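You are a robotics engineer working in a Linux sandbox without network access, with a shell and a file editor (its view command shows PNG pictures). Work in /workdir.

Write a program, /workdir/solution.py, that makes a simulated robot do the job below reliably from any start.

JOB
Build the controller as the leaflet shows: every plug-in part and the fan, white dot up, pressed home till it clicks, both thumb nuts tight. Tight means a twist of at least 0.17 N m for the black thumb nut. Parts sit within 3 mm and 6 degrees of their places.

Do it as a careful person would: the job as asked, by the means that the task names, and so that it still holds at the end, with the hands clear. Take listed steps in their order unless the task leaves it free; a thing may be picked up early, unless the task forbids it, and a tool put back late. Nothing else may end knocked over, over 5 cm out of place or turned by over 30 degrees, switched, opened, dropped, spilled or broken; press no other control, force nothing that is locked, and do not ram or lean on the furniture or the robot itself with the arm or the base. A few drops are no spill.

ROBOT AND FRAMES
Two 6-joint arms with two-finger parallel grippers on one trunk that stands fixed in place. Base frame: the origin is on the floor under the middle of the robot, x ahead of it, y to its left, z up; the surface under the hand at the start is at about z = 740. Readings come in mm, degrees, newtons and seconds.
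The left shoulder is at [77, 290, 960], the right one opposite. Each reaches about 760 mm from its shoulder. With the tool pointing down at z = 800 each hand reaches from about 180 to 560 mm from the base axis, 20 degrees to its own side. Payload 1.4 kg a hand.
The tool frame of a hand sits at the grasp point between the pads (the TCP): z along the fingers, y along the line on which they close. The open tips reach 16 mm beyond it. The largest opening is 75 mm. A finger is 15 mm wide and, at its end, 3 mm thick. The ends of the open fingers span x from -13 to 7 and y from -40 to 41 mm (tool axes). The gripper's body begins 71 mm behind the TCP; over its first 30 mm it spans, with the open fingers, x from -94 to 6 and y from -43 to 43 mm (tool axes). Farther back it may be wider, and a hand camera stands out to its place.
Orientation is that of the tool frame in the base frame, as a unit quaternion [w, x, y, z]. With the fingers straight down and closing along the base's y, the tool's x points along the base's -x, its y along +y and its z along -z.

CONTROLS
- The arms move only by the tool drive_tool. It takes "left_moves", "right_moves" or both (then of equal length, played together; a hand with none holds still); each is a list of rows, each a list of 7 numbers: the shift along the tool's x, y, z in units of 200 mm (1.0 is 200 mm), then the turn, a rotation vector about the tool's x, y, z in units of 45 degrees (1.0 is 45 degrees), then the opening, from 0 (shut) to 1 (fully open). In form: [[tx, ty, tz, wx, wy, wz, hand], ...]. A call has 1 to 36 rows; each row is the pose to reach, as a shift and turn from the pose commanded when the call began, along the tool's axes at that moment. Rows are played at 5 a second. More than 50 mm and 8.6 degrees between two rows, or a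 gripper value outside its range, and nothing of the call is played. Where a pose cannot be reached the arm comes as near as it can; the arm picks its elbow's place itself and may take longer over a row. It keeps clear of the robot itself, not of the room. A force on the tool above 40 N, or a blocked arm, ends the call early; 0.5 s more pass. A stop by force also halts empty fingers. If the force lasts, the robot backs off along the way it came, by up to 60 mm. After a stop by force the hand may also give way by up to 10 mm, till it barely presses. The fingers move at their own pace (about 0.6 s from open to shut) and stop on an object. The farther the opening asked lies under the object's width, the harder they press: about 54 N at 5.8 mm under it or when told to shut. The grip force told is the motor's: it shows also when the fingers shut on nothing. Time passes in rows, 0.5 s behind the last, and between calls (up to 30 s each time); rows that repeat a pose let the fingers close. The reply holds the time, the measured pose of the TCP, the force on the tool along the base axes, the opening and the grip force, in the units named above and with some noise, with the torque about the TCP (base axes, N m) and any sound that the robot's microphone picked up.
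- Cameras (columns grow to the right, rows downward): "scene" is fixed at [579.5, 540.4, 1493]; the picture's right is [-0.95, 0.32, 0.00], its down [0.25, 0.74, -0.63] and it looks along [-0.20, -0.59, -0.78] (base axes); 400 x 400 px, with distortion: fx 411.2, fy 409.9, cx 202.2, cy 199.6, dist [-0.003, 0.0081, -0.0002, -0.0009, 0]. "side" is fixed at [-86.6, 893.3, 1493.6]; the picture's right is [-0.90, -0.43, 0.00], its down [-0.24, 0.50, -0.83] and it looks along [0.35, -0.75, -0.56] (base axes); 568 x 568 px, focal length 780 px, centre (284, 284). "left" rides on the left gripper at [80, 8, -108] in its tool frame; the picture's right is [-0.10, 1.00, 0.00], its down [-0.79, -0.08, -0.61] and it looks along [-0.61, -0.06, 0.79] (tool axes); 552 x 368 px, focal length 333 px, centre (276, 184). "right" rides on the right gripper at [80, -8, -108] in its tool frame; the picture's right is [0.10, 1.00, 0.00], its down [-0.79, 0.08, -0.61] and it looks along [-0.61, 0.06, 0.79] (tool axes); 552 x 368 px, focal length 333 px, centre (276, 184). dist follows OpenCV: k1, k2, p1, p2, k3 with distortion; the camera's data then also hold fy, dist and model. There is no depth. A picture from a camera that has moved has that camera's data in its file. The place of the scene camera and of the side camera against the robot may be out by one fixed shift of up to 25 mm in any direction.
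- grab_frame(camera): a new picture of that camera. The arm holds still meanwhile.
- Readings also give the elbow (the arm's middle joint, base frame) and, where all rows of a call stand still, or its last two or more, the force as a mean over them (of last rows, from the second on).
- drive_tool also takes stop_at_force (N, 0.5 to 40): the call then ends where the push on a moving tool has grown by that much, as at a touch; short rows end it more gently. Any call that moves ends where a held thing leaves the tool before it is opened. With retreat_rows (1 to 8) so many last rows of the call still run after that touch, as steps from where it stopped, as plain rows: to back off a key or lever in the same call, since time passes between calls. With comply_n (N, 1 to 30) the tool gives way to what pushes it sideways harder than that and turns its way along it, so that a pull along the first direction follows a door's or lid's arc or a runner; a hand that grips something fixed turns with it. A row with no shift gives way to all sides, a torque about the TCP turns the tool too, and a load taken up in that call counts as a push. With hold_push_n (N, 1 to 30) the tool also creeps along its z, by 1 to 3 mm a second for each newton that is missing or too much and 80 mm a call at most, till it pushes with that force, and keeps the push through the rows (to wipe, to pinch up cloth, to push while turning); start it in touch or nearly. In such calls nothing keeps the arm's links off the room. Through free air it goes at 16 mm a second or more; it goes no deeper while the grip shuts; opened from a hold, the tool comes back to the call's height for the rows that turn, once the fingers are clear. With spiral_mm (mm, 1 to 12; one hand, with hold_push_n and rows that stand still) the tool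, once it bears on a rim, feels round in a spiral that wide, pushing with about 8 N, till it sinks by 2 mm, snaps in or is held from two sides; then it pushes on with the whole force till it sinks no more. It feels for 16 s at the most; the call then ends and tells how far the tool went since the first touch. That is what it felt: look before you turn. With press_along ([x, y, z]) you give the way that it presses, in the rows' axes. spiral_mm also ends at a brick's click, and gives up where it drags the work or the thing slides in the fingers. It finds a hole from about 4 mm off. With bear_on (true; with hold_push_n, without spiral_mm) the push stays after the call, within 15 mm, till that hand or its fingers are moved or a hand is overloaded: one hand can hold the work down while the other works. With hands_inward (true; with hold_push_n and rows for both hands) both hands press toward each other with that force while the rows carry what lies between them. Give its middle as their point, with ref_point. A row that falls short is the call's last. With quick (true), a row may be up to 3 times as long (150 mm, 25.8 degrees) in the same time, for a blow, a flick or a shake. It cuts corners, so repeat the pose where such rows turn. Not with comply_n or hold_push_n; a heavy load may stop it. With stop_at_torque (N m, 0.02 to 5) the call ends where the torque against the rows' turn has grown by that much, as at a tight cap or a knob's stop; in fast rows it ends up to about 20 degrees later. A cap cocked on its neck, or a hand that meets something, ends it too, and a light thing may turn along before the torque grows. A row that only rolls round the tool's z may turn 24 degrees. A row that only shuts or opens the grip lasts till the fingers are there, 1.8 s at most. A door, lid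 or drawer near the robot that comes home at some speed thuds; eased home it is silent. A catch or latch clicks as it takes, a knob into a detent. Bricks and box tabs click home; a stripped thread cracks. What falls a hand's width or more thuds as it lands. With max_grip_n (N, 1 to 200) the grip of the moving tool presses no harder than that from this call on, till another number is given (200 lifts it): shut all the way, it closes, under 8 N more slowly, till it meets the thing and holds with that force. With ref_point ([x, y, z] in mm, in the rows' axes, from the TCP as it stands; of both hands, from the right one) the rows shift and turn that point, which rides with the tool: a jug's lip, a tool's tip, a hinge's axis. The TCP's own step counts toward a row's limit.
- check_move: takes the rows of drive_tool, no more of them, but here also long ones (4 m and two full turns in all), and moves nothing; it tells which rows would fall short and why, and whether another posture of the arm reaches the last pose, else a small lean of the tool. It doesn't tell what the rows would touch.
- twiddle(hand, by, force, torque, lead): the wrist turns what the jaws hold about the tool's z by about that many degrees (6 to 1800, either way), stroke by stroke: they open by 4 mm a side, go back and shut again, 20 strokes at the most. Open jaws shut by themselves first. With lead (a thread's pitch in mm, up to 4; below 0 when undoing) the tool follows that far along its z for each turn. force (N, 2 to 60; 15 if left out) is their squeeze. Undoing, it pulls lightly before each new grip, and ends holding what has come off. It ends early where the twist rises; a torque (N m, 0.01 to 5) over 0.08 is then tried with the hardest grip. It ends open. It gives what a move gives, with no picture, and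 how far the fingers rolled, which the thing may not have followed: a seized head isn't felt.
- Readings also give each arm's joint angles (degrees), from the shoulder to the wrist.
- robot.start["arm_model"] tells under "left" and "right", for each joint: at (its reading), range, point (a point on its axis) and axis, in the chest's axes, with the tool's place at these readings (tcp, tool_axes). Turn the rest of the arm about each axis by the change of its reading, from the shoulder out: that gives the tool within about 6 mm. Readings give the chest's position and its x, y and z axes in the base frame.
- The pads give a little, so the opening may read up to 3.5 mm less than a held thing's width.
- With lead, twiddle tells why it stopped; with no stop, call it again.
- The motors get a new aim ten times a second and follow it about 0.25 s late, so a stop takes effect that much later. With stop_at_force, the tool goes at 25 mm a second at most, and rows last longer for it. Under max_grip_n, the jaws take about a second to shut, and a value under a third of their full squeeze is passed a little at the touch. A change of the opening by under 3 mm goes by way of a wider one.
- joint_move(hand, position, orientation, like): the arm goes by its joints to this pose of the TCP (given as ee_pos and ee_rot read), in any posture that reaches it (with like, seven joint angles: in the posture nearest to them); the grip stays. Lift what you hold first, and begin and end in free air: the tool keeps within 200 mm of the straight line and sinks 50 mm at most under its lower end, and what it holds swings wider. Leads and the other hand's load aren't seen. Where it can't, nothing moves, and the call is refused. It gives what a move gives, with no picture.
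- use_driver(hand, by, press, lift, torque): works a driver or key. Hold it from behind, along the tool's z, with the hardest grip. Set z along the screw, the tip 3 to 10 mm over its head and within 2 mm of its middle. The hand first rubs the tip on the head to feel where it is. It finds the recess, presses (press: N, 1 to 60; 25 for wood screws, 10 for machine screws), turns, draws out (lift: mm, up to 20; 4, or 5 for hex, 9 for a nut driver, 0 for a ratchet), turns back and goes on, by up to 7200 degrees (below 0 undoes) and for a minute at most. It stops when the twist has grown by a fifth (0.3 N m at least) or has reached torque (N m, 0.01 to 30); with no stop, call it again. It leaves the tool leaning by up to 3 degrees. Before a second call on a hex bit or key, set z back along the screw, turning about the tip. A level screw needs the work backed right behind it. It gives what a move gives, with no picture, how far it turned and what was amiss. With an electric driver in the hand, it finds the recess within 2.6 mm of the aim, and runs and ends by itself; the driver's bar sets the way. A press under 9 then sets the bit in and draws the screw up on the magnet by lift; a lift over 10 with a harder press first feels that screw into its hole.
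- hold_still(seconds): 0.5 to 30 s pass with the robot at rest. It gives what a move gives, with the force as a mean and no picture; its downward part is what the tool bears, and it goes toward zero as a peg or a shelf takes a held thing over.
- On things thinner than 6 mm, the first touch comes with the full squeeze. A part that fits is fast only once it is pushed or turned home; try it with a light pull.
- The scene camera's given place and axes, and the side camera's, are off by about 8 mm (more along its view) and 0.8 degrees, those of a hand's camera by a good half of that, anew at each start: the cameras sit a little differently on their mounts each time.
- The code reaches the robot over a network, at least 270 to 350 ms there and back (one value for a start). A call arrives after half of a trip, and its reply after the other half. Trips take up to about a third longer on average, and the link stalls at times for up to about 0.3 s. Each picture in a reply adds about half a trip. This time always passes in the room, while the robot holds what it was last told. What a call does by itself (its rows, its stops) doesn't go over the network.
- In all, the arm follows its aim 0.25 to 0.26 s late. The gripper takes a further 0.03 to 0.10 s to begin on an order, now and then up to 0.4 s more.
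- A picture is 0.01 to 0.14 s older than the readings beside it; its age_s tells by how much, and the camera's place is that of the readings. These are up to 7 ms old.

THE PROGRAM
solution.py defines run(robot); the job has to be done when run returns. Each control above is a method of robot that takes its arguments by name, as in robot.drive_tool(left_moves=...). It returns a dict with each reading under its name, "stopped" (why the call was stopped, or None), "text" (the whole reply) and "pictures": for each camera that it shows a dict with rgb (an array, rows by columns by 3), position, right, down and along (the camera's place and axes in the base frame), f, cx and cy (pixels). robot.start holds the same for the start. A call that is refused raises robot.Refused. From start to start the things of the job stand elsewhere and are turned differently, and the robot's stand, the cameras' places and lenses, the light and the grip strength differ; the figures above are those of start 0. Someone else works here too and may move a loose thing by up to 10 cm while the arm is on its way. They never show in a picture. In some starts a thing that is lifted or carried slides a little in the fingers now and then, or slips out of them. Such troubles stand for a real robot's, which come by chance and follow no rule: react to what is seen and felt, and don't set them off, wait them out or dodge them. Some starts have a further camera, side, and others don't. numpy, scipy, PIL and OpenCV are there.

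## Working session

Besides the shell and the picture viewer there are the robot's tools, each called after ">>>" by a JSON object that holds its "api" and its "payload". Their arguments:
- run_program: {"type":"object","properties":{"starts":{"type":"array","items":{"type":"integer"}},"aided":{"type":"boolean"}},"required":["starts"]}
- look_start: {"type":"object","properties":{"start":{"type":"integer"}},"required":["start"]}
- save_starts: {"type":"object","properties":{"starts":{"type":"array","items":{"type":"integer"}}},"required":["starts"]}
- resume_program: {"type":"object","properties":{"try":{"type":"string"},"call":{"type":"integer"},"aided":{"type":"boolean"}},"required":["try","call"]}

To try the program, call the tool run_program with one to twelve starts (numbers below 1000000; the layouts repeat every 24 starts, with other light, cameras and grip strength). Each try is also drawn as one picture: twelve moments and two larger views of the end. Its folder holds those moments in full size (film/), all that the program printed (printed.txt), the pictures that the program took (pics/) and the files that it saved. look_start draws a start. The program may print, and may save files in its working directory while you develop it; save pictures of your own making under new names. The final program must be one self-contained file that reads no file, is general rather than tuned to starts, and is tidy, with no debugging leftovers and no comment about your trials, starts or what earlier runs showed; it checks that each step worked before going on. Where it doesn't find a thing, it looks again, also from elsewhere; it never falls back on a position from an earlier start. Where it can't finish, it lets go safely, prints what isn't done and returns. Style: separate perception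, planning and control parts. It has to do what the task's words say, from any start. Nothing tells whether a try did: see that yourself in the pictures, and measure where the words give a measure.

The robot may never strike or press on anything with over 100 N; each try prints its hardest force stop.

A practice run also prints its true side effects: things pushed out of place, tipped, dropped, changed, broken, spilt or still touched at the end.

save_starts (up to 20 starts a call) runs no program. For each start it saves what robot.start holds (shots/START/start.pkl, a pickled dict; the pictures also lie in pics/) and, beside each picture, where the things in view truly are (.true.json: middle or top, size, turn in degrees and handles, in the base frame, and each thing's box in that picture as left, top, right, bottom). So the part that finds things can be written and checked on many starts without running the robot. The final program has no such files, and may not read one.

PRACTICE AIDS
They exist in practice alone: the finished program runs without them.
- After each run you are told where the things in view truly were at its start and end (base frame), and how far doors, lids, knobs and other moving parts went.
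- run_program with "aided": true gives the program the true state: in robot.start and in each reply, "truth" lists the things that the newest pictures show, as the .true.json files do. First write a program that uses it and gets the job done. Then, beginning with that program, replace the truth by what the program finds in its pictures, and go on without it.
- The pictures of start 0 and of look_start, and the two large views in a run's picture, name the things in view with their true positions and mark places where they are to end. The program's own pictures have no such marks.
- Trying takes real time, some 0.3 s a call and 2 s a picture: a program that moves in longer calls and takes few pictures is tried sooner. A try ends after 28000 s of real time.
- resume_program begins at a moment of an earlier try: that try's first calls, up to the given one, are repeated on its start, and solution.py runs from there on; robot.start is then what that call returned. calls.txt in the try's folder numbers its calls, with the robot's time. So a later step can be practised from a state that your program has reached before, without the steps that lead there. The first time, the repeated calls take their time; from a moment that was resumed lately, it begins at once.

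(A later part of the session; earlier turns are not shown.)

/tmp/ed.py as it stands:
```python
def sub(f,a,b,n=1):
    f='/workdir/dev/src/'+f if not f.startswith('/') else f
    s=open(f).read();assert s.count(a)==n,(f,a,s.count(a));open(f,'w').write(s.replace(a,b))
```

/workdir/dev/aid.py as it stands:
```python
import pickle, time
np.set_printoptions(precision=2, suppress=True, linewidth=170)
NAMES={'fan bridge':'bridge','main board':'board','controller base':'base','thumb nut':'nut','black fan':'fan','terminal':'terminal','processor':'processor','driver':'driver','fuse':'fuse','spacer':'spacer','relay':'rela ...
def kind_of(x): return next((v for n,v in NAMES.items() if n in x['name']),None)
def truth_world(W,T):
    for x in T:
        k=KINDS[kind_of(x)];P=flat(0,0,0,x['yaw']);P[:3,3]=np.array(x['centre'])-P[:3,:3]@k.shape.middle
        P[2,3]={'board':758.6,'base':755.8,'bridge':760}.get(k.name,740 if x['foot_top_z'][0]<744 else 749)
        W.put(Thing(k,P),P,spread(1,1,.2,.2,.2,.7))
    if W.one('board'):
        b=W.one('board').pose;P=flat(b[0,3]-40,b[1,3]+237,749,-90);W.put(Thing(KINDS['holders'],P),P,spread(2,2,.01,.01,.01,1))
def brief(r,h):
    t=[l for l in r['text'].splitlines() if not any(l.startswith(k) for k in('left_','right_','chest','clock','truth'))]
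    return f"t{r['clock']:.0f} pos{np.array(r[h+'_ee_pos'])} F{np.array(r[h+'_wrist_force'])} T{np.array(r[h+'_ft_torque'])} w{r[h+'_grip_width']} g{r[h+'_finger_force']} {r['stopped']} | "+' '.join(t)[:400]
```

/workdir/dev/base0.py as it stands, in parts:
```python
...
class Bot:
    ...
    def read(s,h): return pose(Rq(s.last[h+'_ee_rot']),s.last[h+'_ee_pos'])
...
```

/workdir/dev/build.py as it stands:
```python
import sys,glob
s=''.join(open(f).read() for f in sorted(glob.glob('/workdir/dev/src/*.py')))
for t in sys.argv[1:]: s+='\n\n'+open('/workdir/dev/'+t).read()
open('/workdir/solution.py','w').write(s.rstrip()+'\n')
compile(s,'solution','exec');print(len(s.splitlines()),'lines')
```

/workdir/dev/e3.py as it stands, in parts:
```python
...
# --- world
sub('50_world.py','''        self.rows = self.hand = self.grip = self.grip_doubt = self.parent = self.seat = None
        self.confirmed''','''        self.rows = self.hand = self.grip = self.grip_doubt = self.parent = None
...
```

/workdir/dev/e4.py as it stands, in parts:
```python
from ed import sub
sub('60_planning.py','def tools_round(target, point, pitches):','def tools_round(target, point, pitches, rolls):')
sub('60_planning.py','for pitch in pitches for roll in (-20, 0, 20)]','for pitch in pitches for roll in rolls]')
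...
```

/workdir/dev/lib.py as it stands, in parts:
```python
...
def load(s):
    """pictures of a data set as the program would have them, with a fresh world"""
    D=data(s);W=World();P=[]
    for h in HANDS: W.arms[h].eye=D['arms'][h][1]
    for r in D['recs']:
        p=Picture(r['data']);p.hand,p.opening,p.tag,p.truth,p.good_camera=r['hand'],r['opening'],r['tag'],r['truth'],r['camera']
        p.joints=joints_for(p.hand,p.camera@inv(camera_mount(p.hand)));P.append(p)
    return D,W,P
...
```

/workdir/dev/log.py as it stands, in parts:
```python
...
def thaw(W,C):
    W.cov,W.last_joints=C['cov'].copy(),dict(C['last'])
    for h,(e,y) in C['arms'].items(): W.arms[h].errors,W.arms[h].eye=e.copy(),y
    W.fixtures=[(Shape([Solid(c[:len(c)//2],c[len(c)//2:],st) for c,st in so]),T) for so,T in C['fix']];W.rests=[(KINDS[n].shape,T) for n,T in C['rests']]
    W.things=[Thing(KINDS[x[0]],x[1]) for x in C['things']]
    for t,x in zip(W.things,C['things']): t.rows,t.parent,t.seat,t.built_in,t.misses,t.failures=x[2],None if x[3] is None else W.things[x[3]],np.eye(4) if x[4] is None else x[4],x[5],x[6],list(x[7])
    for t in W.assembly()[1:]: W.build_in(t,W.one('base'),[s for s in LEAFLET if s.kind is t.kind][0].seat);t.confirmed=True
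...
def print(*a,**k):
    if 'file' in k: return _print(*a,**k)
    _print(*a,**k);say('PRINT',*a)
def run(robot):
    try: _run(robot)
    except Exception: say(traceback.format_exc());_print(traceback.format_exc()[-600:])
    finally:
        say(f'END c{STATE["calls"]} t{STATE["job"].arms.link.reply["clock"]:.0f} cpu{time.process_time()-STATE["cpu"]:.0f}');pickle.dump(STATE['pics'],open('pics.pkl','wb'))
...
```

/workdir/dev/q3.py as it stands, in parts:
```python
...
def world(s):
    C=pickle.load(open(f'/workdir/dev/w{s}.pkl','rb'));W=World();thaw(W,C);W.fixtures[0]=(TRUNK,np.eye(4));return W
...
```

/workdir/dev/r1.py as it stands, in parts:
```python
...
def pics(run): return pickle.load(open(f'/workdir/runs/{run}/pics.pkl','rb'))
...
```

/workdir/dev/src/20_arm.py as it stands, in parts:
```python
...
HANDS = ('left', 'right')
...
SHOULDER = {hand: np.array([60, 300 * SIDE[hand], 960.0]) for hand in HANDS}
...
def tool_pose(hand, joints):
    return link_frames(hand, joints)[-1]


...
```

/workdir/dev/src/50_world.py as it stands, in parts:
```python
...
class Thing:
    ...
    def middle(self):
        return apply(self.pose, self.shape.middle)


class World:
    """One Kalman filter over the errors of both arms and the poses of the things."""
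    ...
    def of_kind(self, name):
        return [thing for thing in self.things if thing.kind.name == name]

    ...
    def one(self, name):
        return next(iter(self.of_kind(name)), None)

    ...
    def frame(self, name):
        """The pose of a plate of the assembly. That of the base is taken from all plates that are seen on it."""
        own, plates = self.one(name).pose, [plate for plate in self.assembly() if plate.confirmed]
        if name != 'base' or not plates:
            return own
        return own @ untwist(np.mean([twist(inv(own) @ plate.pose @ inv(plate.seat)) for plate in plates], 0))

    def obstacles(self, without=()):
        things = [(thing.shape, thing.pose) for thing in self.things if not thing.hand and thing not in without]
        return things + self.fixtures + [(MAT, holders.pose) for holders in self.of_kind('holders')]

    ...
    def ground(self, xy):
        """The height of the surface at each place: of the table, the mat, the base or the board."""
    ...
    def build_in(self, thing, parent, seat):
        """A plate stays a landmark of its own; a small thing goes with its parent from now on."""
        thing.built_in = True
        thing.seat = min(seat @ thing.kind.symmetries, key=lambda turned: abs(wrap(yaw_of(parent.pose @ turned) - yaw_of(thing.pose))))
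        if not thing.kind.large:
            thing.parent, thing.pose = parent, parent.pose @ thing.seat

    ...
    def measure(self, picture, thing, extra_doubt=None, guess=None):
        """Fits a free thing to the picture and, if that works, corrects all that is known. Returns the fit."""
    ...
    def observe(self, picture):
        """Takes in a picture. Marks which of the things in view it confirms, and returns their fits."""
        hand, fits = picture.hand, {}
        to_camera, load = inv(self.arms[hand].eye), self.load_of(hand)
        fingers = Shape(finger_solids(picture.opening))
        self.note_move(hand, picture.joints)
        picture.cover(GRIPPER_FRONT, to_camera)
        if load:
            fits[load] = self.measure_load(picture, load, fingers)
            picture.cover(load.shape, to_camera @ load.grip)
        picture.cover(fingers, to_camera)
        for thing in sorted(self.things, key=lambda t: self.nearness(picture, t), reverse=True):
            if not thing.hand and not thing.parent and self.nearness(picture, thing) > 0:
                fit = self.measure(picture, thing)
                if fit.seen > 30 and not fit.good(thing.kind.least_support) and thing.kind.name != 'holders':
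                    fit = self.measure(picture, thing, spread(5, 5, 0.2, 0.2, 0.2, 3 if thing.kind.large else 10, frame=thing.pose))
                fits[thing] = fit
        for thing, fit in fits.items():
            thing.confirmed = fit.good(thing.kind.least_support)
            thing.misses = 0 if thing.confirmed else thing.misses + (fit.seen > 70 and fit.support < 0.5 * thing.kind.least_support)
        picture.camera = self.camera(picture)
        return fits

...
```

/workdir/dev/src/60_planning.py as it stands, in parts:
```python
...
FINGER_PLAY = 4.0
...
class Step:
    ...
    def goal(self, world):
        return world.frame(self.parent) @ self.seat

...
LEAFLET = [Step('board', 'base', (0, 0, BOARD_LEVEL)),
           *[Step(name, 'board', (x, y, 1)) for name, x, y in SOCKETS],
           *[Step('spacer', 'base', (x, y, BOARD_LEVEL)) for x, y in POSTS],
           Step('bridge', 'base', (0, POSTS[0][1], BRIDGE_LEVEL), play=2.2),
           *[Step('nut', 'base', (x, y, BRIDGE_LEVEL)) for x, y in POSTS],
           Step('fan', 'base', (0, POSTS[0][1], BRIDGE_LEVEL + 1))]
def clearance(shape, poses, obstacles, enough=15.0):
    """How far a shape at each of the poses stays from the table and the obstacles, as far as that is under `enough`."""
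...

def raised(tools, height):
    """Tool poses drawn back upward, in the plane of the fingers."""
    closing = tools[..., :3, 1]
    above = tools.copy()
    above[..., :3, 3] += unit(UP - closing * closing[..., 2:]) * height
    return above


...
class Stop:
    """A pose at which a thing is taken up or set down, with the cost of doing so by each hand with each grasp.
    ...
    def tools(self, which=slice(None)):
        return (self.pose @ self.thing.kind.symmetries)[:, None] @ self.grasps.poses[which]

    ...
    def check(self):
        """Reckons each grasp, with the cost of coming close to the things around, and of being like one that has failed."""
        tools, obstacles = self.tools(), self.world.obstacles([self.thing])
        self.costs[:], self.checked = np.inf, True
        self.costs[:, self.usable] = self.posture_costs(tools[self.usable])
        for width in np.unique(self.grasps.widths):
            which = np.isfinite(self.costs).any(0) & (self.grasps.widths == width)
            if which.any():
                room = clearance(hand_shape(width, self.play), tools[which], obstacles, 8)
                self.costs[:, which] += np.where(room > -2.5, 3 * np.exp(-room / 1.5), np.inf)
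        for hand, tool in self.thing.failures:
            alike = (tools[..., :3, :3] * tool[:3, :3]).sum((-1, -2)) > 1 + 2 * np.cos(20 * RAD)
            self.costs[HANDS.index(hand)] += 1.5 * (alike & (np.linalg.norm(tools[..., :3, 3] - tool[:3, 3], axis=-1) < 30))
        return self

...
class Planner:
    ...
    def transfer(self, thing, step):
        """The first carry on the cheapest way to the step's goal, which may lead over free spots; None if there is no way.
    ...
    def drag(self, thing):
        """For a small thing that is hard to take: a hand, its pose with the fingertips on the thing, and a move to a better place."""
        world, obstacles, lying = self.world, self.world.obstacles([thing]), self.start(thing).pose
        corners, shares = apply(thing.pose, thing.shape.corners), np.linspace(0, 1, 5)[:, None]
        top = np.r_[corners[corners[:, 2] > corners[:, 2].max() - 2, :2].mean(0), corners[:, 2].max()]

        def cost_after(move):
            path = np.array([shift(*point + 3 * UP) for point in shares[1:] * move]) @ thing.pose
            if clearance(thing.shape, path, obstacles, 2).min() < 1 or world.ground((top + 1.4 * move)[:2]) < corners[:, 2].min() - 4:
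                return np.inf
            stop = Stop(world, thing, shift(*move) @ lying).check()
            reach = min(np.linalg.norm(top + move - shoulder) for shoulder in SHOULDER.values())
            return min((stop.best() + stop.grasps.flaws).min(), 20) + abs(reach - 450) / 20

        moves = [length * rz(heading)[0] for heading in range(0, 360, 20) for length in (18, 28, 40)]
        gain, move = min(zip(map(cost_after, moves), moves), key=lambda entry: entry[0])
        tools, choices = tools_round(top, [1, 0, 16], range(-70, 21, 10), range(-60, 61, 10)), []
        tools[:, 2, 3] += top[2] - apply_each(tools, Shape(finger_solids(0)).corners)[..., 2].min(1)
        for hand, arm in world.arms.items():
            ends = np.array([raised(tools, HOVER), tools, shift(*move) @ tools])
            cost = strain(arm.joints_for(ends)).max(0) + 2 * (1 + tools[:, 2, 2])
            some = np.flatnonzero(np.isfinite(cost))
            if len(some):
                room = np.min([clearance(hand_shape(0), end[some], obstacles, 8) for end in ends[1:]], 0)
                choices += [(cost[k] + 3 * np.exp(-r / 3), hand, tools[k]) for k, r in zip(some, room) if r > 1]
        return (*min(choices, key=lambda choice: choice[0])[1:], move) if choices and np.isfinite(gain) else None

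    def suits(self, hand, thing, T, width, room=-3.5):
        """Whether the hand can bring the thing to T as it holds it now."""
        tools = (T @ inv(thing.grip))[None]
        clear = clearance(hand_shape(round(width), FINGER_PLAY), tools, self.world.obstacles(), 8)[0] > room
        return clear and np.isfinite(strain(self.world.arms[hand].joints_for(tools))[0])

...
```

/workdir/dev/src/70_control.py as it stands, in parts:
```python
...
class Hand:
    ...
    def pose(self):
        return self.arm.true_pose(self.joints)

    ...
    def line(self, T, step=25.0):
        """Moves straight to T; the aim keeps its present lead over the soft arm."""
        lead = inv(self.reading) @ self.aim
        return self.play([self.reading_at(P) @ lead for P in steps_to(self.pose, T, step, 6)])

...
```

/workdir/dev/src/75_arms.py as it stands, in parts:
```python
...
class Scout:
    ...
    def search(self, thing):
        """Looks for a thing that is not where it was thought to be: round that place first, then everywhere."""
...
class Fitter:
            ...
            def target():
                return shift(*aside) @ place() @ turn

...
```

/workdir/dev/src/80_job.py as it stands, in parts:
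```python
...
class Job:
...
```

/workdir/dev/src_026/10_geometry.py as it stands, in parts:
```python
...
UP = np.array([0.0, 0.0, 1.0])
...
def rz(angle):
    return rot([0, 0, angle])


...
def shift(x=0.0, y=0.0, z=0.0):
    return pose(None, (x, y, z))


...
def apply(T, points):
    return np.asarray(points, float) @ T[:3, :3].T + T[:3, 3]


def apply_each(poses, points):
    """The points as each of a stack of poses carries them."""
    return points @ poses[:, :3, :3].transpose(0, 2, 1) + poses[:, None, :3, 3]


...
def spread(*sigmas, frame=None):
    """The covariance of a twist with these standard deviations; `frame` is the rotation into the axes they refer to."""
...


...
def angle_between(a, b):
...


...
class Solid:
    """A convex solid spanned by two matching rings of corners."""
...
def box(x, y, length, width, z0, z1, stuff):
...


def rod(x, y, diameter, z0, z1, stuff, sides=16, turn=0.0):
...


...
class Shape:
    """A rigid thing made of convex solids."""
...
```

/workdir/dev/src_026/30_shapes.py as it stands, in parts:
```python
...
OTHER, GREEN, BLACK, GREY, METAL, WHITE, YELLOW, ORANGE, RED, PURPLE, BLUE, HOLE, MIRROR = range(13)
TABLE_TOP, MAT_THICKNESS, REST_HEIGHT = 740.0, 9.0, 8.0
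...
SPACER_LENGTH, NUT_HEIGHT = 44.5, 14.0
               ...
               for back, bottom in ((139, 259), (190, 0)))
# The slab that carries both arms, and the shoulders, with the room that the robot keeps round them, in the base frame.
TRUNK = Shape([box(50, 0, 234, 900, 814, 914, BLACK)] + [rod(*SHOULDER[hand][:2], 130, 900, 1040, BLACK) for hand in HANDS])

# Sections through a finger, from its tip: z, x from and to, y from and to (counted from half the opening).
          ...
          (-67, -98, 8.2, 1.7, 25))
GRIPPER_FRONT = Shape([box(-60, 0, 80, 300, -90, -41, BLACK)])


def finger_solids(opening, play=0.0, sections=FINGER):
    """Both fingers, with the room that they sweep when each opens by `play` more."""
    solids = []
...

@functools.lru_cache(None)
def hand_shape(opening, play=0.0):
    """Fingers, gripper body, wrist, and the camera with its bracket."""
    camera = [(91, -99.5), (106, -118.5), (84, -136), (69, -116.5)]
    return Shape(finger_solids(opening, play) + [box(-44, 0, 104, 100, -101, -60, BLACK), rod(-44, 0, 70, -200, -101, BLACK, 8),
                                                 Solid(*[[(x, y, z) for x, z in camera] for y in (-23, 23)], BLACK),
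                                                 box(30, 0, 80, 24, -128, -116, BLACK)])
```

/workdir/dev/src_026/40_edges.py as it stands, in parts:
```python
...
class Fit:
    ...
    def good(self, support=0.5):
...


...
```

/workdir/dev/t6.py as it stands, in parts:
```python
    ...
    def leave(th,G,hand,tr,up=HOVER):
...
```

View /workdir/pics/m.png

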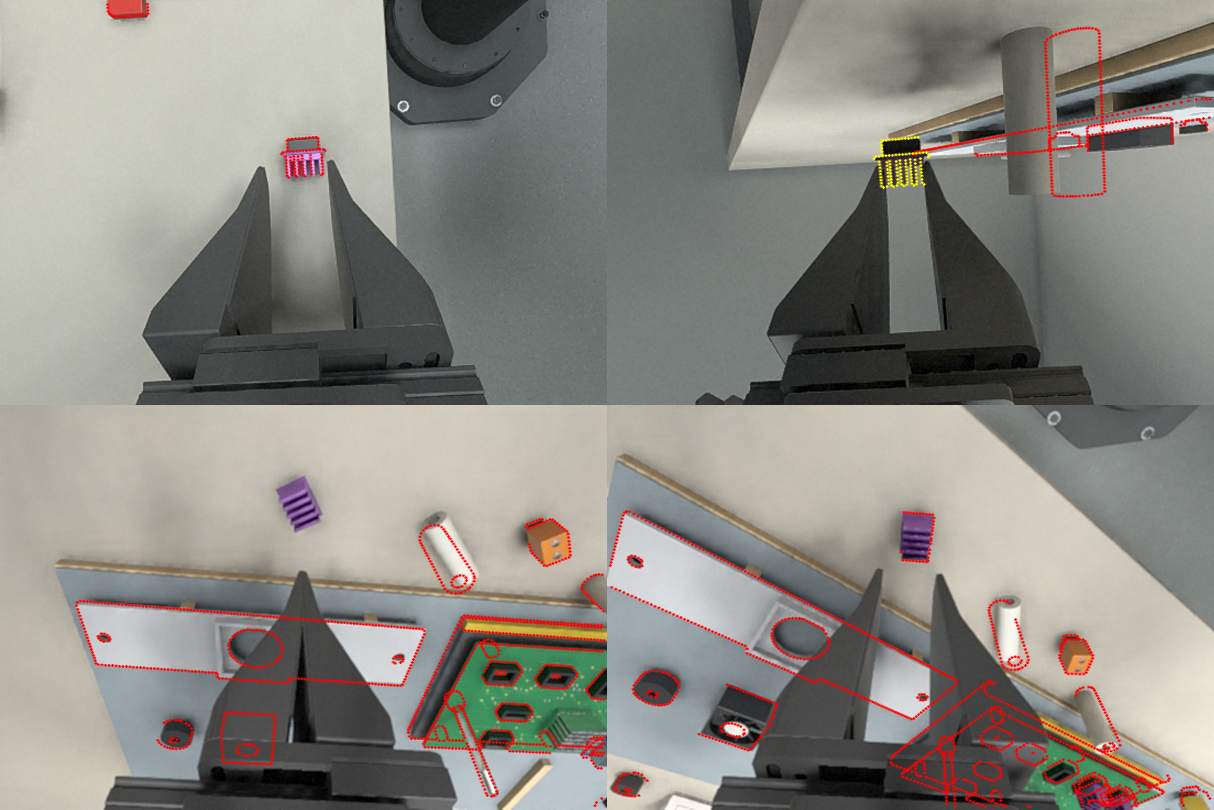

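```bash
cd /workdir/dev; cp -r src src_028; grep -n "hand_shape" src/*.py; cat > e5.py <<'E'
from ed import sub
sub('30_shapes.py','''# The slab that carries both arms, and the shoulders, with the room that the robot keeps round them, in the base frame.
TRUNK = Shape([box(50, 0, 234, 900, 814, 914, BLACK)] + [rod(*SHOULDER[hand][:2], 130, 900, 1040, BLACK) for hand in HANDS])
''','''# The trunk, the slab that carries both arms, and the shoulders, with the room that the robot keeps round them, in the base frame.
TRUNK = Shape([box(50, 0, 256, 280, TABLE_TOP, 914, BLACK), box(50, 0, 224, 900, 814, 914, BLACK)]
              + [rod(*SHOULDER[hand][:2], 120, 900, 1040, BLACK) for hand in HANDS])
''')
sub('30_shapes.py','''@functools.lru_cache(None)
def hand_shape(opening, play=0.0):
    """Fingers, gripper body, wrist, and the camera with its bracket."""
    camera = [(91, -99.5), (106, -118.5), (84, -136), (69, -116.5)]
    return Shape(finger_solids(opening, play) + [box(-44, 0, 104, 100, -101, -60, BLACK), rod(-44, 0, 70, -200, -101, BLACK, 8),
                                                 Solid(*[[(x, y, z) for x, z in camera] for y in (-23, 23)], BLACK),
                                                 box(30, 0, 80, 24, -128, -116, BLACK)])
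''','''@functools.lru_cache(None)
def finger_shape(opening, play=0.0):
    return Shape(finger_solids(opening, play))


@functools.lru_cache(None)
def hand_shape(opening, play=0.0):
    return Shape(finger_solids(opening, play) + HAND_BODY.solids)
''')
sub('30_shapes.py','''GRIPPER_FRONT = Shape([box(-60, 0, 80, 300, -90, -41, BLACK)])
''','''GRIPPER_FRONT = Shape([box(-60, 0, 80, 300, -90, -41, BLACK)])
# The gripper's body, the wrist, and the camera with its bracket.
HAND_BODY = Shape([box(-44, 0, 104, 100, -101, -60, BLACK), rod(-44, 0, 70, -200, -101, BLACK, 8), box(30, 0, 80, 24, -128, -116, BLACK),
                   Solid(*[[(91, y, -99.5), (106, y, -118.5), (84, y, -136), (69, y, -116.5)] for y in (-23, 23)], BLACK)])
''')
sub('60_planning.py','''def raised(tools, height):''','''def hand_room(opening, play, tools, obstacles):
    """The clearance of the fingers, or less if the body is close to anything: so far from the aim, places are less certain."""
    return np.minimum(clearance(finger_shape(opening, play), tools, obstacles, 6), (clearance(HAND_BODY, tools, obstacles, 24) - 9) / 2.5)


def raised(tools, height):''')
sub('60_planning.py','room = clearance(hand_shape(width, self.play), tools[which], obstacles, 8)','room = hand_room(width, self.play, tools[which], obstacles)')
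sub('60_planning.py','room = np.min([clearance(hand_shape(0), end[some], obstacles, 8) for end in ends[1:]], 0)','room = np.min([hand_room(0, 0, end[some], obstacles) for end in ends[1:]], 0)')
sub('60_planning.py','clear = clearance(hand_shape(round(width), FINGER_PLAY), tools, self.world.obstacles(), 8)[0] > room','clear = hand_room(round(width), FINGER_PLAY, tools, self.world.obstacles())[0] > room')
sub('60_planning.py','apply_each(tools, Shape(finger_solids(0)).corners)','apply_each(tools, finger_shape(0).corners)')
E
python3 e5.py; cat lib.py | head -30
```

```text
src/30_shapes.py:121:def hand_shape(opening, play=0.0):
src/60_planning.py:108:        fingers = hand_shape(width + 0.6)
src/60_planning.py:126:    lowest = (ups[..., :3] @ hand_shape(16).corners.T).min(-1) + ups[..., 3] - (kind.shape.corners @ up).min()
src/60_planning.py:158:                room = clearance(hand_shape(width, self.play), tools[which], obstacles, 8)
src/60_planning.py:296:                room = clearance(hand_shape(FULL_OPENING / 2, FULL_OPENING / 4), tools[some], obstacles + [(LOW_AIR, np.eye(4))], 25)
src/60_planning.py:327:                room = np.min([clearance(hand_shape(0), end[some], obstacles, 8) for end in ends[1:]], 0)
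src/60_planning.py:334:        clear = clearance(hand_shape(round(width), FINGER_PLAY), tools, self.world.obstacles(), 8)[0] > room
src/60_planning.py:348:        usable &= clearance(hand_shape(25, FINGER_PLAY), tools, self.world.fixtures, 20) > 15
src/60_planning.py:365:            room = clearance(hand_shape(round(opening), 3), tools, obstacles, 25)
import glob,sys,pickle,time
for _f in sorted(glob.glob('/workdir/dev/src/*.py')): exec(compile(open(_f).read(),_f,'exec'))
from sheet import sheet
from scipy.optimize import least_squares
np.set_printoptions(precision=2,suppress=True,linewidth=170)
def camT(p):
    R=np.array([p['right'],p['down'],p['along']]).T;u,_,v=np.linalg.svd(R)
    return pose(u@v,p['position'])
def zoom(pic,outs,Xs,s=3,pad=12,bb=None,gamma=.7,size=None):
    ats=[o.locate(X)[1] for o,X in zip(outs,Xs)]
    if bb is None:
        al=np.vstack(ats);lo=np.maximum(al.min(0)-pad,0).astype(int);hi=np.minimum(al.max(0)+pad,[551,367]).astype(int)
    else: lo,hi=np.array(bb[:2]).astype(int).clip(0),np.array(bb[2:]).astype(int)
    im=(255*(pic.rgb[lo[1]:hi[1],lo[0]:hi[0]].clip(0,255)/255)**gamma).astype(np.uint8)
    if size: s=min(size[0]/im.shape[1],size[1]/im.shape[0])
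    im=cv2.resize(im,None,fx=s,fy=s,interpolation=cv2.INTER_CUBIC)
    for o,X,at in zip(outs,Xs,ats):
        e=np.abs(o.misfit(X)[0]) if hasattr(o,'found') else np.zeros(len(at));t=o.trust if hasattr(o,'found') else np.ones(len(at))
        for p,ee,tt in zip(at,e,t):
            cv2.circle(im,tuple(int(v) for v in ((p-lo+.5)*s-.5)*16),16,(255,255,0) if ee<.6 and tt>.1 else (255,0,0),-1,cv2.LINE_AA,4)
    return im
DATA=[26,30,32,33,34,36,42,43,45,46]
def data(s): return pickle.load(open(f'/workdir/runs/019_start{s}/data.pkl','rb'))
def crop(rec,P,mm=40,size=110):
    p=Picture(rec['data']);c=apply(inv(rec['camera']),P);u=p.project(c);r=mm*p.f/c[2]
    M=np.array([[2*r/size,0,u[0]-r],[0,2*r/size,u[1]-r]]);return cv2.warpAffine(rec['data']['rgb'],M,(size,size),flags=cv2.INTER_CUBIC|cv2.WARP_INVERSE_MAP)
def load(s):
    """pictures of a data set as the program would have them, with a fresh world"""
    D=data(s);W=World();P=[]
    for h in HANDS: W.arms[h].eye=D['arms'][h][1]
```

```bash
cd /workdir/dev; python3 - <<'E'
from ed import sub
sub('30_shapes.py','box(50, 0, 224, 900, 814, 914, BLACK)','box(50, 0, 234, 900, 814, 914, BLACK)')
sub('30_shapes.py','120, 900, 1040','130, 900, 1040')
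E
cat > v4.py <<'E'
from q2 import *
import multiprocessing as mp
def job(run):
    f=min(glob.glob(run+'/state*.pkl'),key=lambda s:int(re.search(r'state(\d+)',s)[1]))
    C=pickle.load(open(f,'rb'));W=World();thaw(W,C);W.fixtures[0]=(TRUNK,np.eye(4));PL=Planner(W);out=[];t0=time.time()
    for step in LEAFLET:
        loose=[t for t in W.of_kind(step.kind.name) if not t.built_in]
        if not loose: continue
        th=loose[0];line=[];n=0;worst=0;head=f'L{int(run[-2:])%24} {th.kind.name} {th.middle.round()} t{angle_between(th.pose[:3,2],UP):.0f}:'
        for k in range(7):
            tr=PL.transfer(th,step);d=(tr is None or tr.risk>Job.RISKY) and not th.kind.large and PL.drag(th)
            if d: line.append(f'DRAG{d[2][:2].round()}');th.pose=shift(*d[2])@th.pose;worst=99;continue
            if tr is None: line.append('NOWAY');worst=99;break
            T=th.pose@tr.approach;E=tr.target@tr.leave@tr.grasp;O=W.obstacles([th])
            rf=[clearance(finger_shape(tr.width,FINGER_PLAY),X[None],O,8)[0] for X in(T,E)];rb=[clearance(HAND_BODY,X[None],O,30)[0] for X in(T,E)]
            line.append(f'[{tr.hand[0]} r{tr.risk:.1f} l{angle_between(T[:3,2],-UP):.0f}/{angle_between(E[:3,2],-UP):.0f} f{rf[0]:.0f}/{rf[1]:.0f} b{rb[0]:.0f}/{rb[1]:.0f}'+(']' if tr.final else f' >{tr.target[0,3]:.0f},{tr.target[1,3]:.0f} t{angle_between(tr.target[:3,2],UP):.0f}]'))
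            worst=max(worst,tr.risk,9*(min(rb)<10),9*(min(rf)<0));n+=1;th.pose=tr.target@tr.leave
            if tr.final: break
        if worst>4.5 or n>2: out.append(head+' '.join(line))
        th.pose=step.goal(W);W.build_in(th,W.one(step.parent),step.seat)
    return out+[f'L{int(run[-2:])%24} {time.time()-t0:.0f}s']
if __name__=='__main__':
    runs=sorted(glob.glob('/workdir/runs/02[46]_start*'))
    if sys.argv[1:]: runs=[r for r in runs if str(int(r[-2:])%24) in sys.argv[1:]]
    with mp.Pool(2) as p:
        for o in p.imap(job,runs): print('\n'.join(o),flush=True)
E
OMP_NUM_THREADS=1 OPENBLAS_NUM_THREADS=1 timeout 560 python3 v4.py
```

```text
L12 driver [318. 119. 747.] t94:[l r3.1 l5/5 f3/5 b18/30 >447,393 t90] [l r4.5 l44/30 f5/6 b30/30 >330,100 t0] [r r1.1 l5/5 f7/6 b30/30]
L12 41s
L13 22s
L14 24s
L15 driver [207.  90. 750.] t0:[r r7.6 l27/15 f6/8 b14/30 >430,-350 t0] [r r0.8 l0/0 f8/6 b30/30]
L15 32s
L16 processor [699. 165. 749.] t0:[l r7.2 l38/50 f6/8 b18/18 >470,400 t0] [l r1.2 l15/15 f8/4 b30/27]
L16 20s
L17 20s
L18 driver [603.  43. 748.] t180:DRAG[-20.  35.] [l r7.2 l29/45 f2/7 b12/15 >400,370 t90] [l r2.3 l35/55 f8/8 b20/15 >370,180 t0] [l r0.9 l5/5 f8/6 b30/30]
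L18 fuse [209. -71. 750.] t0:[r r10.3 l42/40 f6/8 b12/30 >490,-340 t0] [r r0.7 l5/5 f8/4 b30/24]
L18 terminal [508. 188. 755.] t93:[l r2.8 l15/15 f2/7 b30/30 >410,389 t90] [l r2.9 l35/55 f6/1 b16/12 >360,70 t0] [r r0.9 l5/5 f8/5 b30/30]
L18 126s
L19 processor [711. 184. 752.] t102:DRAG[-20.  35.] DRAG[ -3. -18.] [l r7.3 l45/45 f6/8 b16/20 >336,176 t90] [r r3.5 l50/40 f4/4 b14/12 >520,-300 t0] [r r1.1 l25/25 f8/2 b30/19]
L19 43s
L20 73s
L21 driver [378. 206. 758.] t180:[l r6.3 l49/30 f8/6 b22/26 >337,383 t90] [l r4.0 l29/45 f6/6 b24/28 >490,400 t0] [l r1.1 l20/20 f8/5 b30/30]
L21 47s
L22 16s
L23 36s
L0 19s
L1 terminal [237. 140. 751.] t0:[r r5.1 l5/5 f8/5 b8/28]
L1 24s
L2 processor [640.  98. 751.] t17:[l r7.3 l32/50 f5/8 b30/15 >330,190 t0] [r r1.3 l25/25 f8/2 b30/19]
L2 19s
L3 terminal [197. 289. 751.] t0:[l r5.6 l30/30 f7/8 b15/30 >330,370 t0] [l r0.9 l10/10 f8/5 b30/30]
L3 33s
L4 nut [ 497. -426.  757.] t180:[r r5.3 l49/25 f3/7 b20/21 >470,-333 t90] [r r2.9 l40/50 f8/3 b17/15 >330,170 t0] [l r1.3 l0/0 f4/4 b30/30]
L4 56s
L5 17s
L6 38s
L7 44s
L8 processor [628. 138. 758.] t0:[l r8.1 l36/20 f3/8 b19/30 >330,-10 t0] [r r1.2 l15/15 f8/4 b30/30]
L8 driver [717.  34. 749.] t180:DRAG[-31.  26.] [l r4.3 l45/45 f7/5 b18/30 >410,230 t180] [l r5.0 l39/35 f4/6 b30/16 >330,310 t90] [l r3.9 l40/50 f8/8 b13/20 >330,-60 t0] [r r0.8 l0/0 f8/5 b30/29]
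L8 fuse [419. 228. 743.] t94:[l r6.9 l32/45 f1/8 b14/30 >330,-60 t0] [r r0.7 l5/5 f8/4 b30/24]
L8 143s
L9 28s
L10 terminal [657. 127. 747.] t95:[l r2.9 l40/40 f4/3 b20/17 >410,359 t90] [l r2.3 l35/55 f5/8 b14/15 >360,10 t0] [r r0.7 l0/0 f8/5 b30/29]
L10 22s
L11 25s
```

```bash
cd /workdir/dev; mv src src_new; cp -r src_028 src; cat >> src/30_shapes.py <<'E'
def finger_shape(opening, play=0.0):
    return Shape(finger_solids(opening, play))
HAND_BODY = Shape(hand_shape(0).solids[8:])
E
OMP_NUM_THREADS=1 OPENBLAS_NUM_THREADS=1 timeout 500 python3 v4.py 2 8 15 16 18 19 21 3 1; rm -r src; mv src_new src
```

```text
L15 driver [207.  90. 750.] t0:[l r3.7 l25/25 f2/8 b1/30 >350,70 t0] [r r0.9 l0/0 f8/6 b26/30]
L15 fan [ 237. -266.  750.] t0:[r r1.2 l15/15 f8/5 b8/30]
L15 36s
L16 processor [699. 165. 749.] t0:[l r6.7 l40/40 f8/8 b7/25 >470,400 t0] [l r1.1 l15/15 f8/4 b30/27]
L16 26s
L18 driver [603.  43. 748.] t180:[l r3.4 l50/40 f7/6 b4/7 >370,190 t90] [l r1.5 l35/55 f3/6 b10/6 >360,70 t0] [l r0.8 l5/5 f8/5 b12/30]
L18 fuse [209. -71. 750.] t0:[r r2.3 l25/25 f8/5 b2/27]
L18 terminal [508. 188. 755.] t93:[l r2.8 l15/15 f2/7 b30/30 >360,251 t90] [r r2.3 l50/40 f4/6 b5/11 >490,-340 t0] [r r0.7 l0/0 f8/5 b30/29]
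L18 nut [ 395. -226.  756.] t0:[r r1.2 l0/0 f5/4 b9/30]
L18 nut [ 213. -214.  747.] t0:[r r1.8 l25/25 f6/6 b4/12 >410,-260 t0] [r r1.2 l0/0 f5/4 b28/30]
L18 66s
L19 processor [711. 184. 752.] t102:DRAG[-20.  35.] DRAG[ -3. -18.] DRAG[ 3. 18.] DRAG[ -3. -18.] DRAG[ 3. 18.] DRAG[ -3. -18.] DRAG[ 3. 18.]
L19 nut [ 316. -119.  747.] t0:[l r1.5 l0/0 f4/4 b10/30]
L19 54s
L21 processor [660. 122. 749.] t0:[l r2.5 l35/35 f8/2 b16/8]
L21 driver [378. 206. 758.] t180:[l r2.6 l40/50 f7/6 b9/12 >410,380 t90] [l r1.9 l35/55 f5/8 b15/6 >490,400 t0] [l r1.1 l20/20 f8/5 b30/30]
L21 fuse [270. -32. 750.] t0:[r r0.7 l5/5 f8/4 b7/30]
L21 spacer [245. -92. 762.] t0:[r r1.3 l5/5 f8/5 b9/30]
L21 nut [ 256. -267.  747.] t0:[r r1.7 l0/0 f4/4 b10/30]
L21 30s
L1 fuse [249.  71. 750.] t0:[r r0.9 l20/20 f8/4 b7/18]
L1 relay [590. 124. 751.] t0:[l r1.7 l35/35 f4/6 b15/5]
L1 20s
L2 processor [640.  98. 751.] t17:[l r6.7 l34/55 f3/8 b30/4 >330,190 t0] [r r1.4 l25/25 f8/2 b20/19]
L2 nut [ 276. -408.  747.] t0:[r r1.4 l0/0 f4/4 b5/30]
L2 16s
L3 processor [257. 203. 749.] t0:[l r1.1 l10/10 f8/8 b6/25 >350,300 t0] [l r1.1 l0/0 f8/6 b30/30]
L3 driver [218. 147. 750.] t0:[r r1.3 l25/25 f8/4 b5/30]
L3 relay [259.  78. 751.] t0:[r r0.7 l10/10 f7/5 b7/25]
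L3 terminal [197. 289. 751.] t0:[l r4.2 l23/25 f8/8 b4/16 >330,370 t0] [l r0.8 l10/10 f8/5 b30/30]
L3 21s
L8 processor [628. 138. 758.] t0:[l r6.8 l41/25 f3/8 b9/30 >330,-10 t0] [r r1.2 l15/15 f8/4 b30/30]
L8 driver [717.  34. 749.] t180:DRAG[-31.  26.] [l r3.3 l50/50 f7/8 b7/5 >330,20 t180] [l r2.7 l55/35 f8/6 b7/16 >337,227 t90] [r r1.9 l50/40 f5/5 b15/7 >330,-290 t0] [r r0.8 l0/0 f8/5 b30/29]
L8 fuse [419. 228. 743.] t94:[l r3.7 l35/55 f2/8 b12/4 >330,-60 t0] [r r0.6 l5/5 f8/4 b30/24]
L8 nut [ 713. -367.  747.] t0:[r r2.3 l50/50 f5/5 b6/15 >410,230 t0] [l r1.4 l15/15 f6/6 b30/30]
L8 75s
```

```bash
cd /workdir/dev; cat > v5.py <<'E'
from r1 import *
out=[]
for run in sorted(glob.glob('/workdir/runs/02[2468]_start*')):
    bad=[int(m) for m in re.findall(r"! c(\d+) .*robot's body",open(run+'/log.txt').read())]
    for r in pickle.load(open(run+'/pics.pkl','rb')):
        T=tool_pose(r['hand'],r['joints']);c=apply(T,HAND_BODY.points);c=c[(np.abs(c[:,1])<260)&(c[:,2]<930)]
        if len(c):
            p=c[c[:,0].argmin()]
            if p[0]<200: out.append((p[0],run[-11:],r['call'],p.round(),T[:3,3].round(),angle_between(T[:3,2],-UP),any(0<b-r['call']<8 for b in bad)))
for o in sorted(out,key=lambda o:o[0])[:60]: print(o[1],o[2],o[3],o[4],'lean%.0f'%o[5],'BAD' if o[6] else '')
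E
timeout 300 python3 v5.py
```

```text
024_start66 799 [ 157. -221.  857.] [ 206. -213.  797.] lean2 
024_start66 264 [157. -40. 870.] [199. -62. 807.] lean14 
024_start61 632 [ 158. -138.  926.] [ 235. -212.  806.] lean1 
022_start50 154 [160. -68. 854.] [308. -12. 826.] lean39 BAD
022_start51 898 [160. -63. 929.] [ 252. -108.  822.] lean19 
022_start50 109 [161.  58. 814.] [310.  -1. 804.] lean44 BAD
022_start49 327 [163.  86. 888.] [246.  55. 801.] lean21 
026_start74 84 [164. 136. 788.] [313. 195. 790.] lean50 BAD
026_start76 285 [164.  40. 787.] [316.  92. 794.] lean52 
026_start76 283 [164.  40. 787.] [315.  93. 794.] lean52 BAD
028_start80 288 [165.  43. 791.] [325.  27. 796.] lean50 BAD
024_start61 112 [165. 157. 879.] [242.  87. 812.] lean5 
024_start60 147 [166. 162. 900.] [281. 117. 819.] lean20 
022_start59 245 [166. 238. 930.] [263. 259. 809.] lean3 
022_start56 77 [166.  34. 913.] [287.   2. 811.] lean9 
026_start76 276 [166.  25. 796.] [315.  87. 786.] lean55 BAD
022_start57 298 [167.  22. 817.] [327.  34. 814.] lean47 BAD
022_start57 300 [167.  22. 817.] [327.  34. 814.] lean47 BAD
022_start57 302 [167.  22. 817.] [327.  34. 814.] lean47 BAD
022_start57 257 [167.  26. 817.] [327.  37. 817.] lean48 
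022_start57 255 [167.  26. 817.] [327.  37. 817.] lean48 BAD
022_start57 253 [167.  26. 818.] [327.  37. 817.] lean48 BAD
022_start50 472 [ 167. -133.  928.] [ 263. -146.  804.] lean5 
022_start51 270 [168. 136. 880.] [259.  84. 813.] lean6 
022_start55 774 [170. -46. 922.] [287. -32. 813.] lean5 
024_start69 465 [170. -51. 925.] [252.  50. 831.] lean13 
022_start52 591 [170. 119. 882.] [271. 105. 811.] lean6 
022_start58 329 [170.  13. 800.] [302. 103. 783.] lean42 
024_start64 259 [171. 106. 930.] [260.  87. 817.] lean5 
022_start49 415 [172.  48. 929.] [251. 108. 814.] lean20 
024_start61 109 [172.  31. 929.] [246.  72. 817.] lean21 
022_start49 421 [172. 107. 912.] [224. 124. 813.] lean8 
022_start49 32 [173.  52. 929.] [250. 109. 816.] lean20 
024_start60 335 [ 173. -164.  924.] [ 278. -139.  804.] lean1 
024_start61 238 [173.  26. 927.] [264. -14. 817.] lean24 
026_start73 190 [174.  96. 897.] [250.  56. 808.] lean18 
024_start62 136 [174. -65. 922.] [286. -75. 807.] lean2 
022_start57 479 [174.  28. 913.] [261. 135. 830.] lean17 
026_start83 723 [ 174. -244.  907.] [ 269. -189.  789.] lean1 
022_start59 432 [174. 157. 928.] [230. 224. 823.] lean21 
026_start83 610 [ 175. -245.  918.] [ 269. -190.  801.] lean1 
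026_start76 589 [ 175. -260.  916.] [ 284. -223.  804.] lean4 
024_start60 479 [ 175. -241.  921.] [ 282. -224.  802.] lean1 
022_start59 416 [175.  61. 870.] [321.  39. 805.] lean24 
026_start76 234 [176. 120. 880.] [276. 104. 809.] lean6 
024_start63 785 [ 176. -206.  927.] [ 246. -265.  800.] lean7 
026_start82 255 [176. 218. 837.] [335. 221. 815.] lean41 
022_start54 304 [177. 161. 928.] [339. 231. 808.] lean37 
022_start59 846 [ 177. -134.  870.] [ 271. -181.  804.] lean3 
022_start51 103 [177. 231. 929.] [259. 199. 804.] lean8 
022_start51 86 [178. 229. 927.] [257. 199. 805.] lean8 
026_start73 278 [178. 110. 904.] [230. 126. 805.] lean7 
026_start76 626 [ 178. -259.  904.] [ 287. -226.  790.] lean3 
022_start58 431 [178. 124. 915.] [261. 193. 796.] lean3 
022_start51 203 [179.  60. 929.] [241. 125. 820.] lean19 
022_start58 255 [ 179. -114.  928.] [272. -63. 824.] lean3 
022_start53 263 [180.   6. 930.] [279.  63. 819.] lean21 
024_start63 270 [180.  15. 928.] [231.  76. 819.] lean22 
022_start57 482 [180.  36. 924.] [264. 136. 831.] lean12 
026_start83 305 [181. 165. 928.] [237. 237. 816.] lean22 
```

```bash
cd /workdir/dev; python3 - <<'E'
from ed import sub
sub('30_shapes.py','''# The trunk, the slab that carries both arms, and the shoulders, with the room that the robot keeps round them, in the base frame.
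TRUNK = Shape([box(50, 0, 256, 280, TABLE_TOP, 914, BLACK), box(50, 0, 234, 900, 814, 914, BLACK)]
              + [rod(*SHOULDER[hand][:2], 130, 900, 1040, BLACK) for hand in HANDS])
''','''# The trunk, the slab that carries both arms, and the shoulders, in the base frame.
TRUNK = Shape([box(50, 0, 238, 290, TABLE_TOP, 815, BLACK), box(50, 0, 218, 900, 815, 908, BLACK)]
              + [rod(*SHOULDER[hand][:2], 116, 900, 1035, BLACK) for hand in HANDS])
''')
sub('60_planning.py','(clearance(HAND_BODY, tools, obstacles, 24) - 9) / 2.5)','(clearance(HAND_BODY, tools, obstacles, 20) - 8) / 2)')
sub('60_planning.py','''            if clearance(thing.shape, path, obstacles, 2).min() < 1 or world.ground((top + 1.4 * move)[:2]) < corners[:, 2].min() - 4:
                return np.inf
            stop = Stop(world, thing, shift(*move) @ lying).check()
            reach = min(np.linalg.norm(top + move - shoulder) for shoulder in SHOULDER.values())
            return min((stop.best() + stop.grasps.flaws).min(), 20) + abs(reach - 450) / 20

        moves = [length * rz(heading)[0] for heading in range(0, 360, 20) for length in (18, 28, 40)]
        gain, move = min(zip(map(cost_after, moves), moves), key=lambda entry: entry[0])
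''','''            return clearance(thing.shape, path, obstacles, 2).min() > 1 and world.ground((top + 1.4 * move)[:2]) > corners[:, 2].min() - 4

        def cost_after(move):
            stop = Stop(world, thing, shift(*move) @ lying).check()
            reach = min(np.linalg.norm(top + move - shoulder) for shoulder in SHOULDER.values())
            return min((stop.best() + stop.grasps.flaws).min(), 20) + abs(reach - 450) / 20

        moves = filter(is_free, (length * rz(heading)[0] for heading in range(0, 360, 20) for length in (18, 28, 40)))
        best, move = min(((cost_after(move), move) for move in moves), key=lambda entry: entry[0], default=(np.inf, None))
        if best > cost_after(np.zeros(3)) - 0.8:
            return None
''')
sub('60_planning.py','''        def cost_after(move):
            path =''','''        def is_free(move):
            path =''')
sub('60_planning.py','if choices and np.isfinite(gain) else None','if choices else None')
sub('50_world.py','''                if fit.seen > 30 and not fit.good(thing.kind.least_support) and thing.kind.name != 'holders':
                    fit = self.measure(picture, thing, spread(5, 5, 0.2, 0.2, 0.2, 3 if thing.kind.large else 10, frame=thing.pose))
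''','''                if fit.seen > 30 and not fit.good(thing.kind.least_support):
                    fit = self.measure(picture, thing, spread(5, 5, 0.2, 0.2, 0.2, 3 if thing.kind.large else 10, frame=thing.pose))
''')
E
grep -n "def good" -A6 src/40_edges.py; grep -ho "hol[0-9]*" /workdir/runs/026_start*/log.txt | grep -v "^hol$" | sed 's/hol//' | sort -n | awk '{b=int($1/10);c[b]++}END{for(i=0;i<=10;i++)print i*10,c[i]}'
OMP_NUM_THREADS=1 OPENBLAS_NUM_THREADS=1 timeout 500 python3 v4.py 2 8 15 16 18 19 21 3 1
```

```text
222:    def good(self, support=0.5):
223-        return self.seen > 30 and self.support > support and self.surprise < 40
224-
225-
226-def locate_camera(picture, hand, opening):
227-    """The camera's pose in the tool frame, from the outline of the open fingers in its own picture."""
228-    fingers, nominal = Shape(finger_solids(opening, sections=FINGER[:3])), inv(camera_mount(hand))
0 1
10 
20 4
30 11
40 7
50 2
60 2
70 9
80 70
90 537
100 
L15 driver [207.  90. 750.] t0:[l r5.1 l25/25 f5/8 b11/30 >350,70 t0] [r r1.0 l0/0 f8/6 b26/30]
L15 34s
L16 processor [699. 165. 749.] t0:[l r7.0 l38/50 f6/8 b18/18 >470,400 t0] [l r1.2 l15/15 f8/4 b30/27]
L16 25s
L18 driver [603.  43. 748.] t180:DRAG[-20.  35.] [l r7.0 l29/45 f2/7 b12/15 >400,370 t90] [l r2.2 l35/55 f8/8 b20/15 >370,180 t0] [l r0.9 l5/5 f8/6 b30/30]
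L18 fuse [209. -71. 750.] t0:[r r6.0 l15/15 f8/7 b7/30]
L18 terminal [508. 188. 755.] t93:[l r2.8 l15/15 f2/7 b30/30 >410,389 t90] [l r2.1 l35/55 f6/8 b16/11 >360,70 t0] [r r0.8 l10/10 f8/5 b30/30]
L18 110s
L19 processor [711. 184. 752.] t102:DRAG[-20.  35.] [l r13.1 l49/35 f-1/1 b6/11 >440,290 t0] [l r1.2 l15/15 f8/4 b30/27]
L19 35s
L21 driver [378. 206. 758.] t180:[l r2.9 l40/50 f8/4 b16/13 >323,397 t90] [l r4.3 l29/45 f7/8 b28/21 >490,400 t0] [l r1.1 l20/20 f8/5 b30/30]
L21 42s
L1 18s
L2 processor [640.  98. 751.] t17:[l r7.3 l32/50 f5/8 b30/15 >330,190 t0] [r r1.3 l25/25 f8/2 b30/19]
L2 18s
L3 driver [218. 147. 750.] t0:[r r3.4 l25/25 f8/4 b9/30]
L3 terminal [197. 289. 751.] t0:[l r4.7 l23/25 f8/8 b12/30 >330,370 t0] [l r0.9 l10/10 f8/5 b30/30]
L3 32s
L8 processor [628. 138. 758.] t0:[l r8.1 l36/20 f3/8 b19/30 >330,-10 t0] [r r1.2 l15/15 f8/4 b30/30]
L8 driver [717.  34. 749.] t180:DRAG[-31.  26.] [l r4.1 l45/45 f7/7 b18/30 >410,230 t180] [l r2.9 l40/50 f7/6 b13/15 >323,213 t90] [l r3.2 l40/50 f5/5 b11/15 >330,-60 t0] [r r0.8 l0/0 f8/5 b30/29]
L8 fuse [419. 228. 743.] t94:[l r6.9 l32/45 f1/8 b14/30 >330,-60 t0] [r r0.7 l5/5 f8/4 b30/24]
L8 122s
```

```bash
cd /workdir/dev; python3 - <<'E'
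from ed import sub
sub('30_shapes.py','''TRUNK = Shape([box(50, 0, 238, 290, TABLE_TOP, 815, BLACK), box(50, 0, 218, 900, 815, 908, BLACK)]
              + [rod(*SHOULDER[hand][:2], 116, 900, 1035, BLACK) for hand in HANDS])
''','''TRUNK = Shape([box(50, 0, 242, 290, TABLE_TOP, 815, BLACK), box(50, 0, 225, 900, 815, 910, BLACK)]
              + [rod(*SHOULDER[hand][:2], 122, 900, 1036, BLACK) for hand in HANDS])
# The room that is left round a loose spacer, which is hard to see and easy to tip.
SPACER_BERTH = Shape([rod(0, 0, 28, 0, SPACER_LENGTH + 5, WHITE, 12)])
''')
sub('60_planning.py','(clearance(HAND_BODY, tools, obstacles, 20) - 8) / 2)','(clearance(HAND_BODY, tools, obstacles, 13) - 4) / 1.5)')
sub('50_world.py','''        things = [(thing.shape, thing.pose) for thing in self.things if not thing.hand and thing not in without]
''','''        things = [(SPACER_BERTH if thing.kind.name == 'spacer' and not thing.built_in else thing.shape, thing.pose)
                  for thing in self.things if not thing.hand and thing not in without]
''')
E
OMP_NUM_THREADS=1 OPENBLAS_NUM_THREADS=1 timeout 570 python3 v4.py
```

```text
L12 driver [318. 119. 747.] t94:[l r5.7 l5/5 f2/5 b24/30 >337,297 t90] [r r2.2 l50/40 f4/8 b14/20 >490,-400 t0] [r r0.8 l0/0 f8/5 b30/29]
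L12 27s
L13 22s
L14 processor [606. 185. 758.] t0:[l r2.3 l35/35 f7/2 b24/8]
L14 relay [659. 188. 751.] t0:[l r1.5 l35/35 f8/2 b12/5]
L14 17s
L15 28s
L16 processor [699. 165. 749.] t0:[l r6.9 l38/50 f4/6 b15/16 >470,400 t0] [l r1.2 l15/15 f8/4 b30/27]
L16 19s
L17 processor [568.  82. 758.] t0:[l r3.3 l35/35 f3/2 b15/8]
L17 20s
L18 driver [603.  43. 748.] t180:[l r5.4 l50/40 f8/5 b6/10 >400,390 t90] [l r2.7 l50/40 f8/5 b11/11 >400,380 t0] [l r0.9 l5/5 f8/6 b30/30]
L18 fuse [209. -71. 750.] t0:[r r3.5 l20/20 f7/6 b5/30]
L18 terminal [508. 188. 755.] t93:[l r2.8 l15/15 f2/7 b30/30 >400,369 t90] [l r1.6 l35/55 f4/6 b14/9 >360,70 t0] [r r0.8 l10/10 f8/5 b30/30]
L18 73s
L19 processor [711. 184. 752.] t102:DRAG[-20.  35.] [l r11.7 l49/35 f-1/1 b6/11 >440,290 t0] [l r1.2 l15/15 f8/4 b30/27]
L19 nut [ 316. -119.  747.] t0:[l r1.5 l0/0 f4/4 b10/30]
L19 34s
L20 72s
L21 processor [660. 122. 749.] t0:[l r2.5 l35/35 f8/2 b16/8]
L21 driver [378. 206. 758.] t180:[l r2.5 l40/50 f8/4 b11/11 >410,380 t90] [l r1.9 l35/55 f5/8 b15/6 >490,400 t0] [l r1.1 l20/20 f8/5 b30/30]
L21 33s
L22 14s
L23 31s
L0 16s
L1 14s
L2 processor [640.  98. 751.] t17:[l r7.2 l32/50 f3/8 b30/8 >330,190 t0] [r r1.3 l25/25 f8/2 b26/19]
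L2 nut [ 276. -408.  747.] t0:[r r1.4 l0/0 f4/4 b10/30]
L2 17s
L3 driver [218. 147. 750.] t0:[r r1.8 l25/25 f8/4 b7/30]
L3 terminal [197. 289. 751.] t0:[l r4.3 l27/30 f6/8 b9/30 >330,370 t0] [l r0.9 l10/10 f8/5 b30/30]
L3 23s
L4 nut [ 497. -426.  757.] t180:[r r3.1 l55/35 f5/8 b9/14 >470,-333 t90] [r r2.2 l40/50 f6/5 b14/15 >410,240 t0] [l r1.3 l0/0 f4/4 b30/30]
L4 46s
L5 16s
L6 31s
L7 39s
L8 processor [628. 138. 758.] t0:[l r6.8 l41/25 f3/8 b9/30 >330,-10 t0] [r r1.2 l15/15 f8/4 b30/30]
L8 driver [717.  34. 749.] t180:DRAG[-31.  26.] [l r4.0 l45/45 f7/7 b18/30 >410,230 t180] [l r2.4 l40/50 f7/6 b13/15 >360,150 t90] [r r1.9 l50/40 f5/5 b11/11 >330,-300 t0] [r r0.9 l0/0 f8/5 b30/29]
L8 fuse [419. 228. 743.] t94:[l r5.0 l35/55 f0/8 b10/6 >330,-50 t0] [r r0.7 l5/5 f8/4 b30/24]
L8 102s
L9 board [554. -71. 768.] t0:[r r3.5 l10/10 f8/8 b30/10]
L9 24s
L10 terminal [657. 127. 747.] t95:[l r3.2 l35/35 f4/4 b30/11 >420,289 t90] [l r1.5 l35/55 f4/6 b14/11 >360,10 t0] [r r0.7 l0/0 f8/5 b30/29]
L10 21s
L11 20s
```

```bash
cd /workdir/dev; python3 build.py aid.py log.py
```

```text
2486 lines
```

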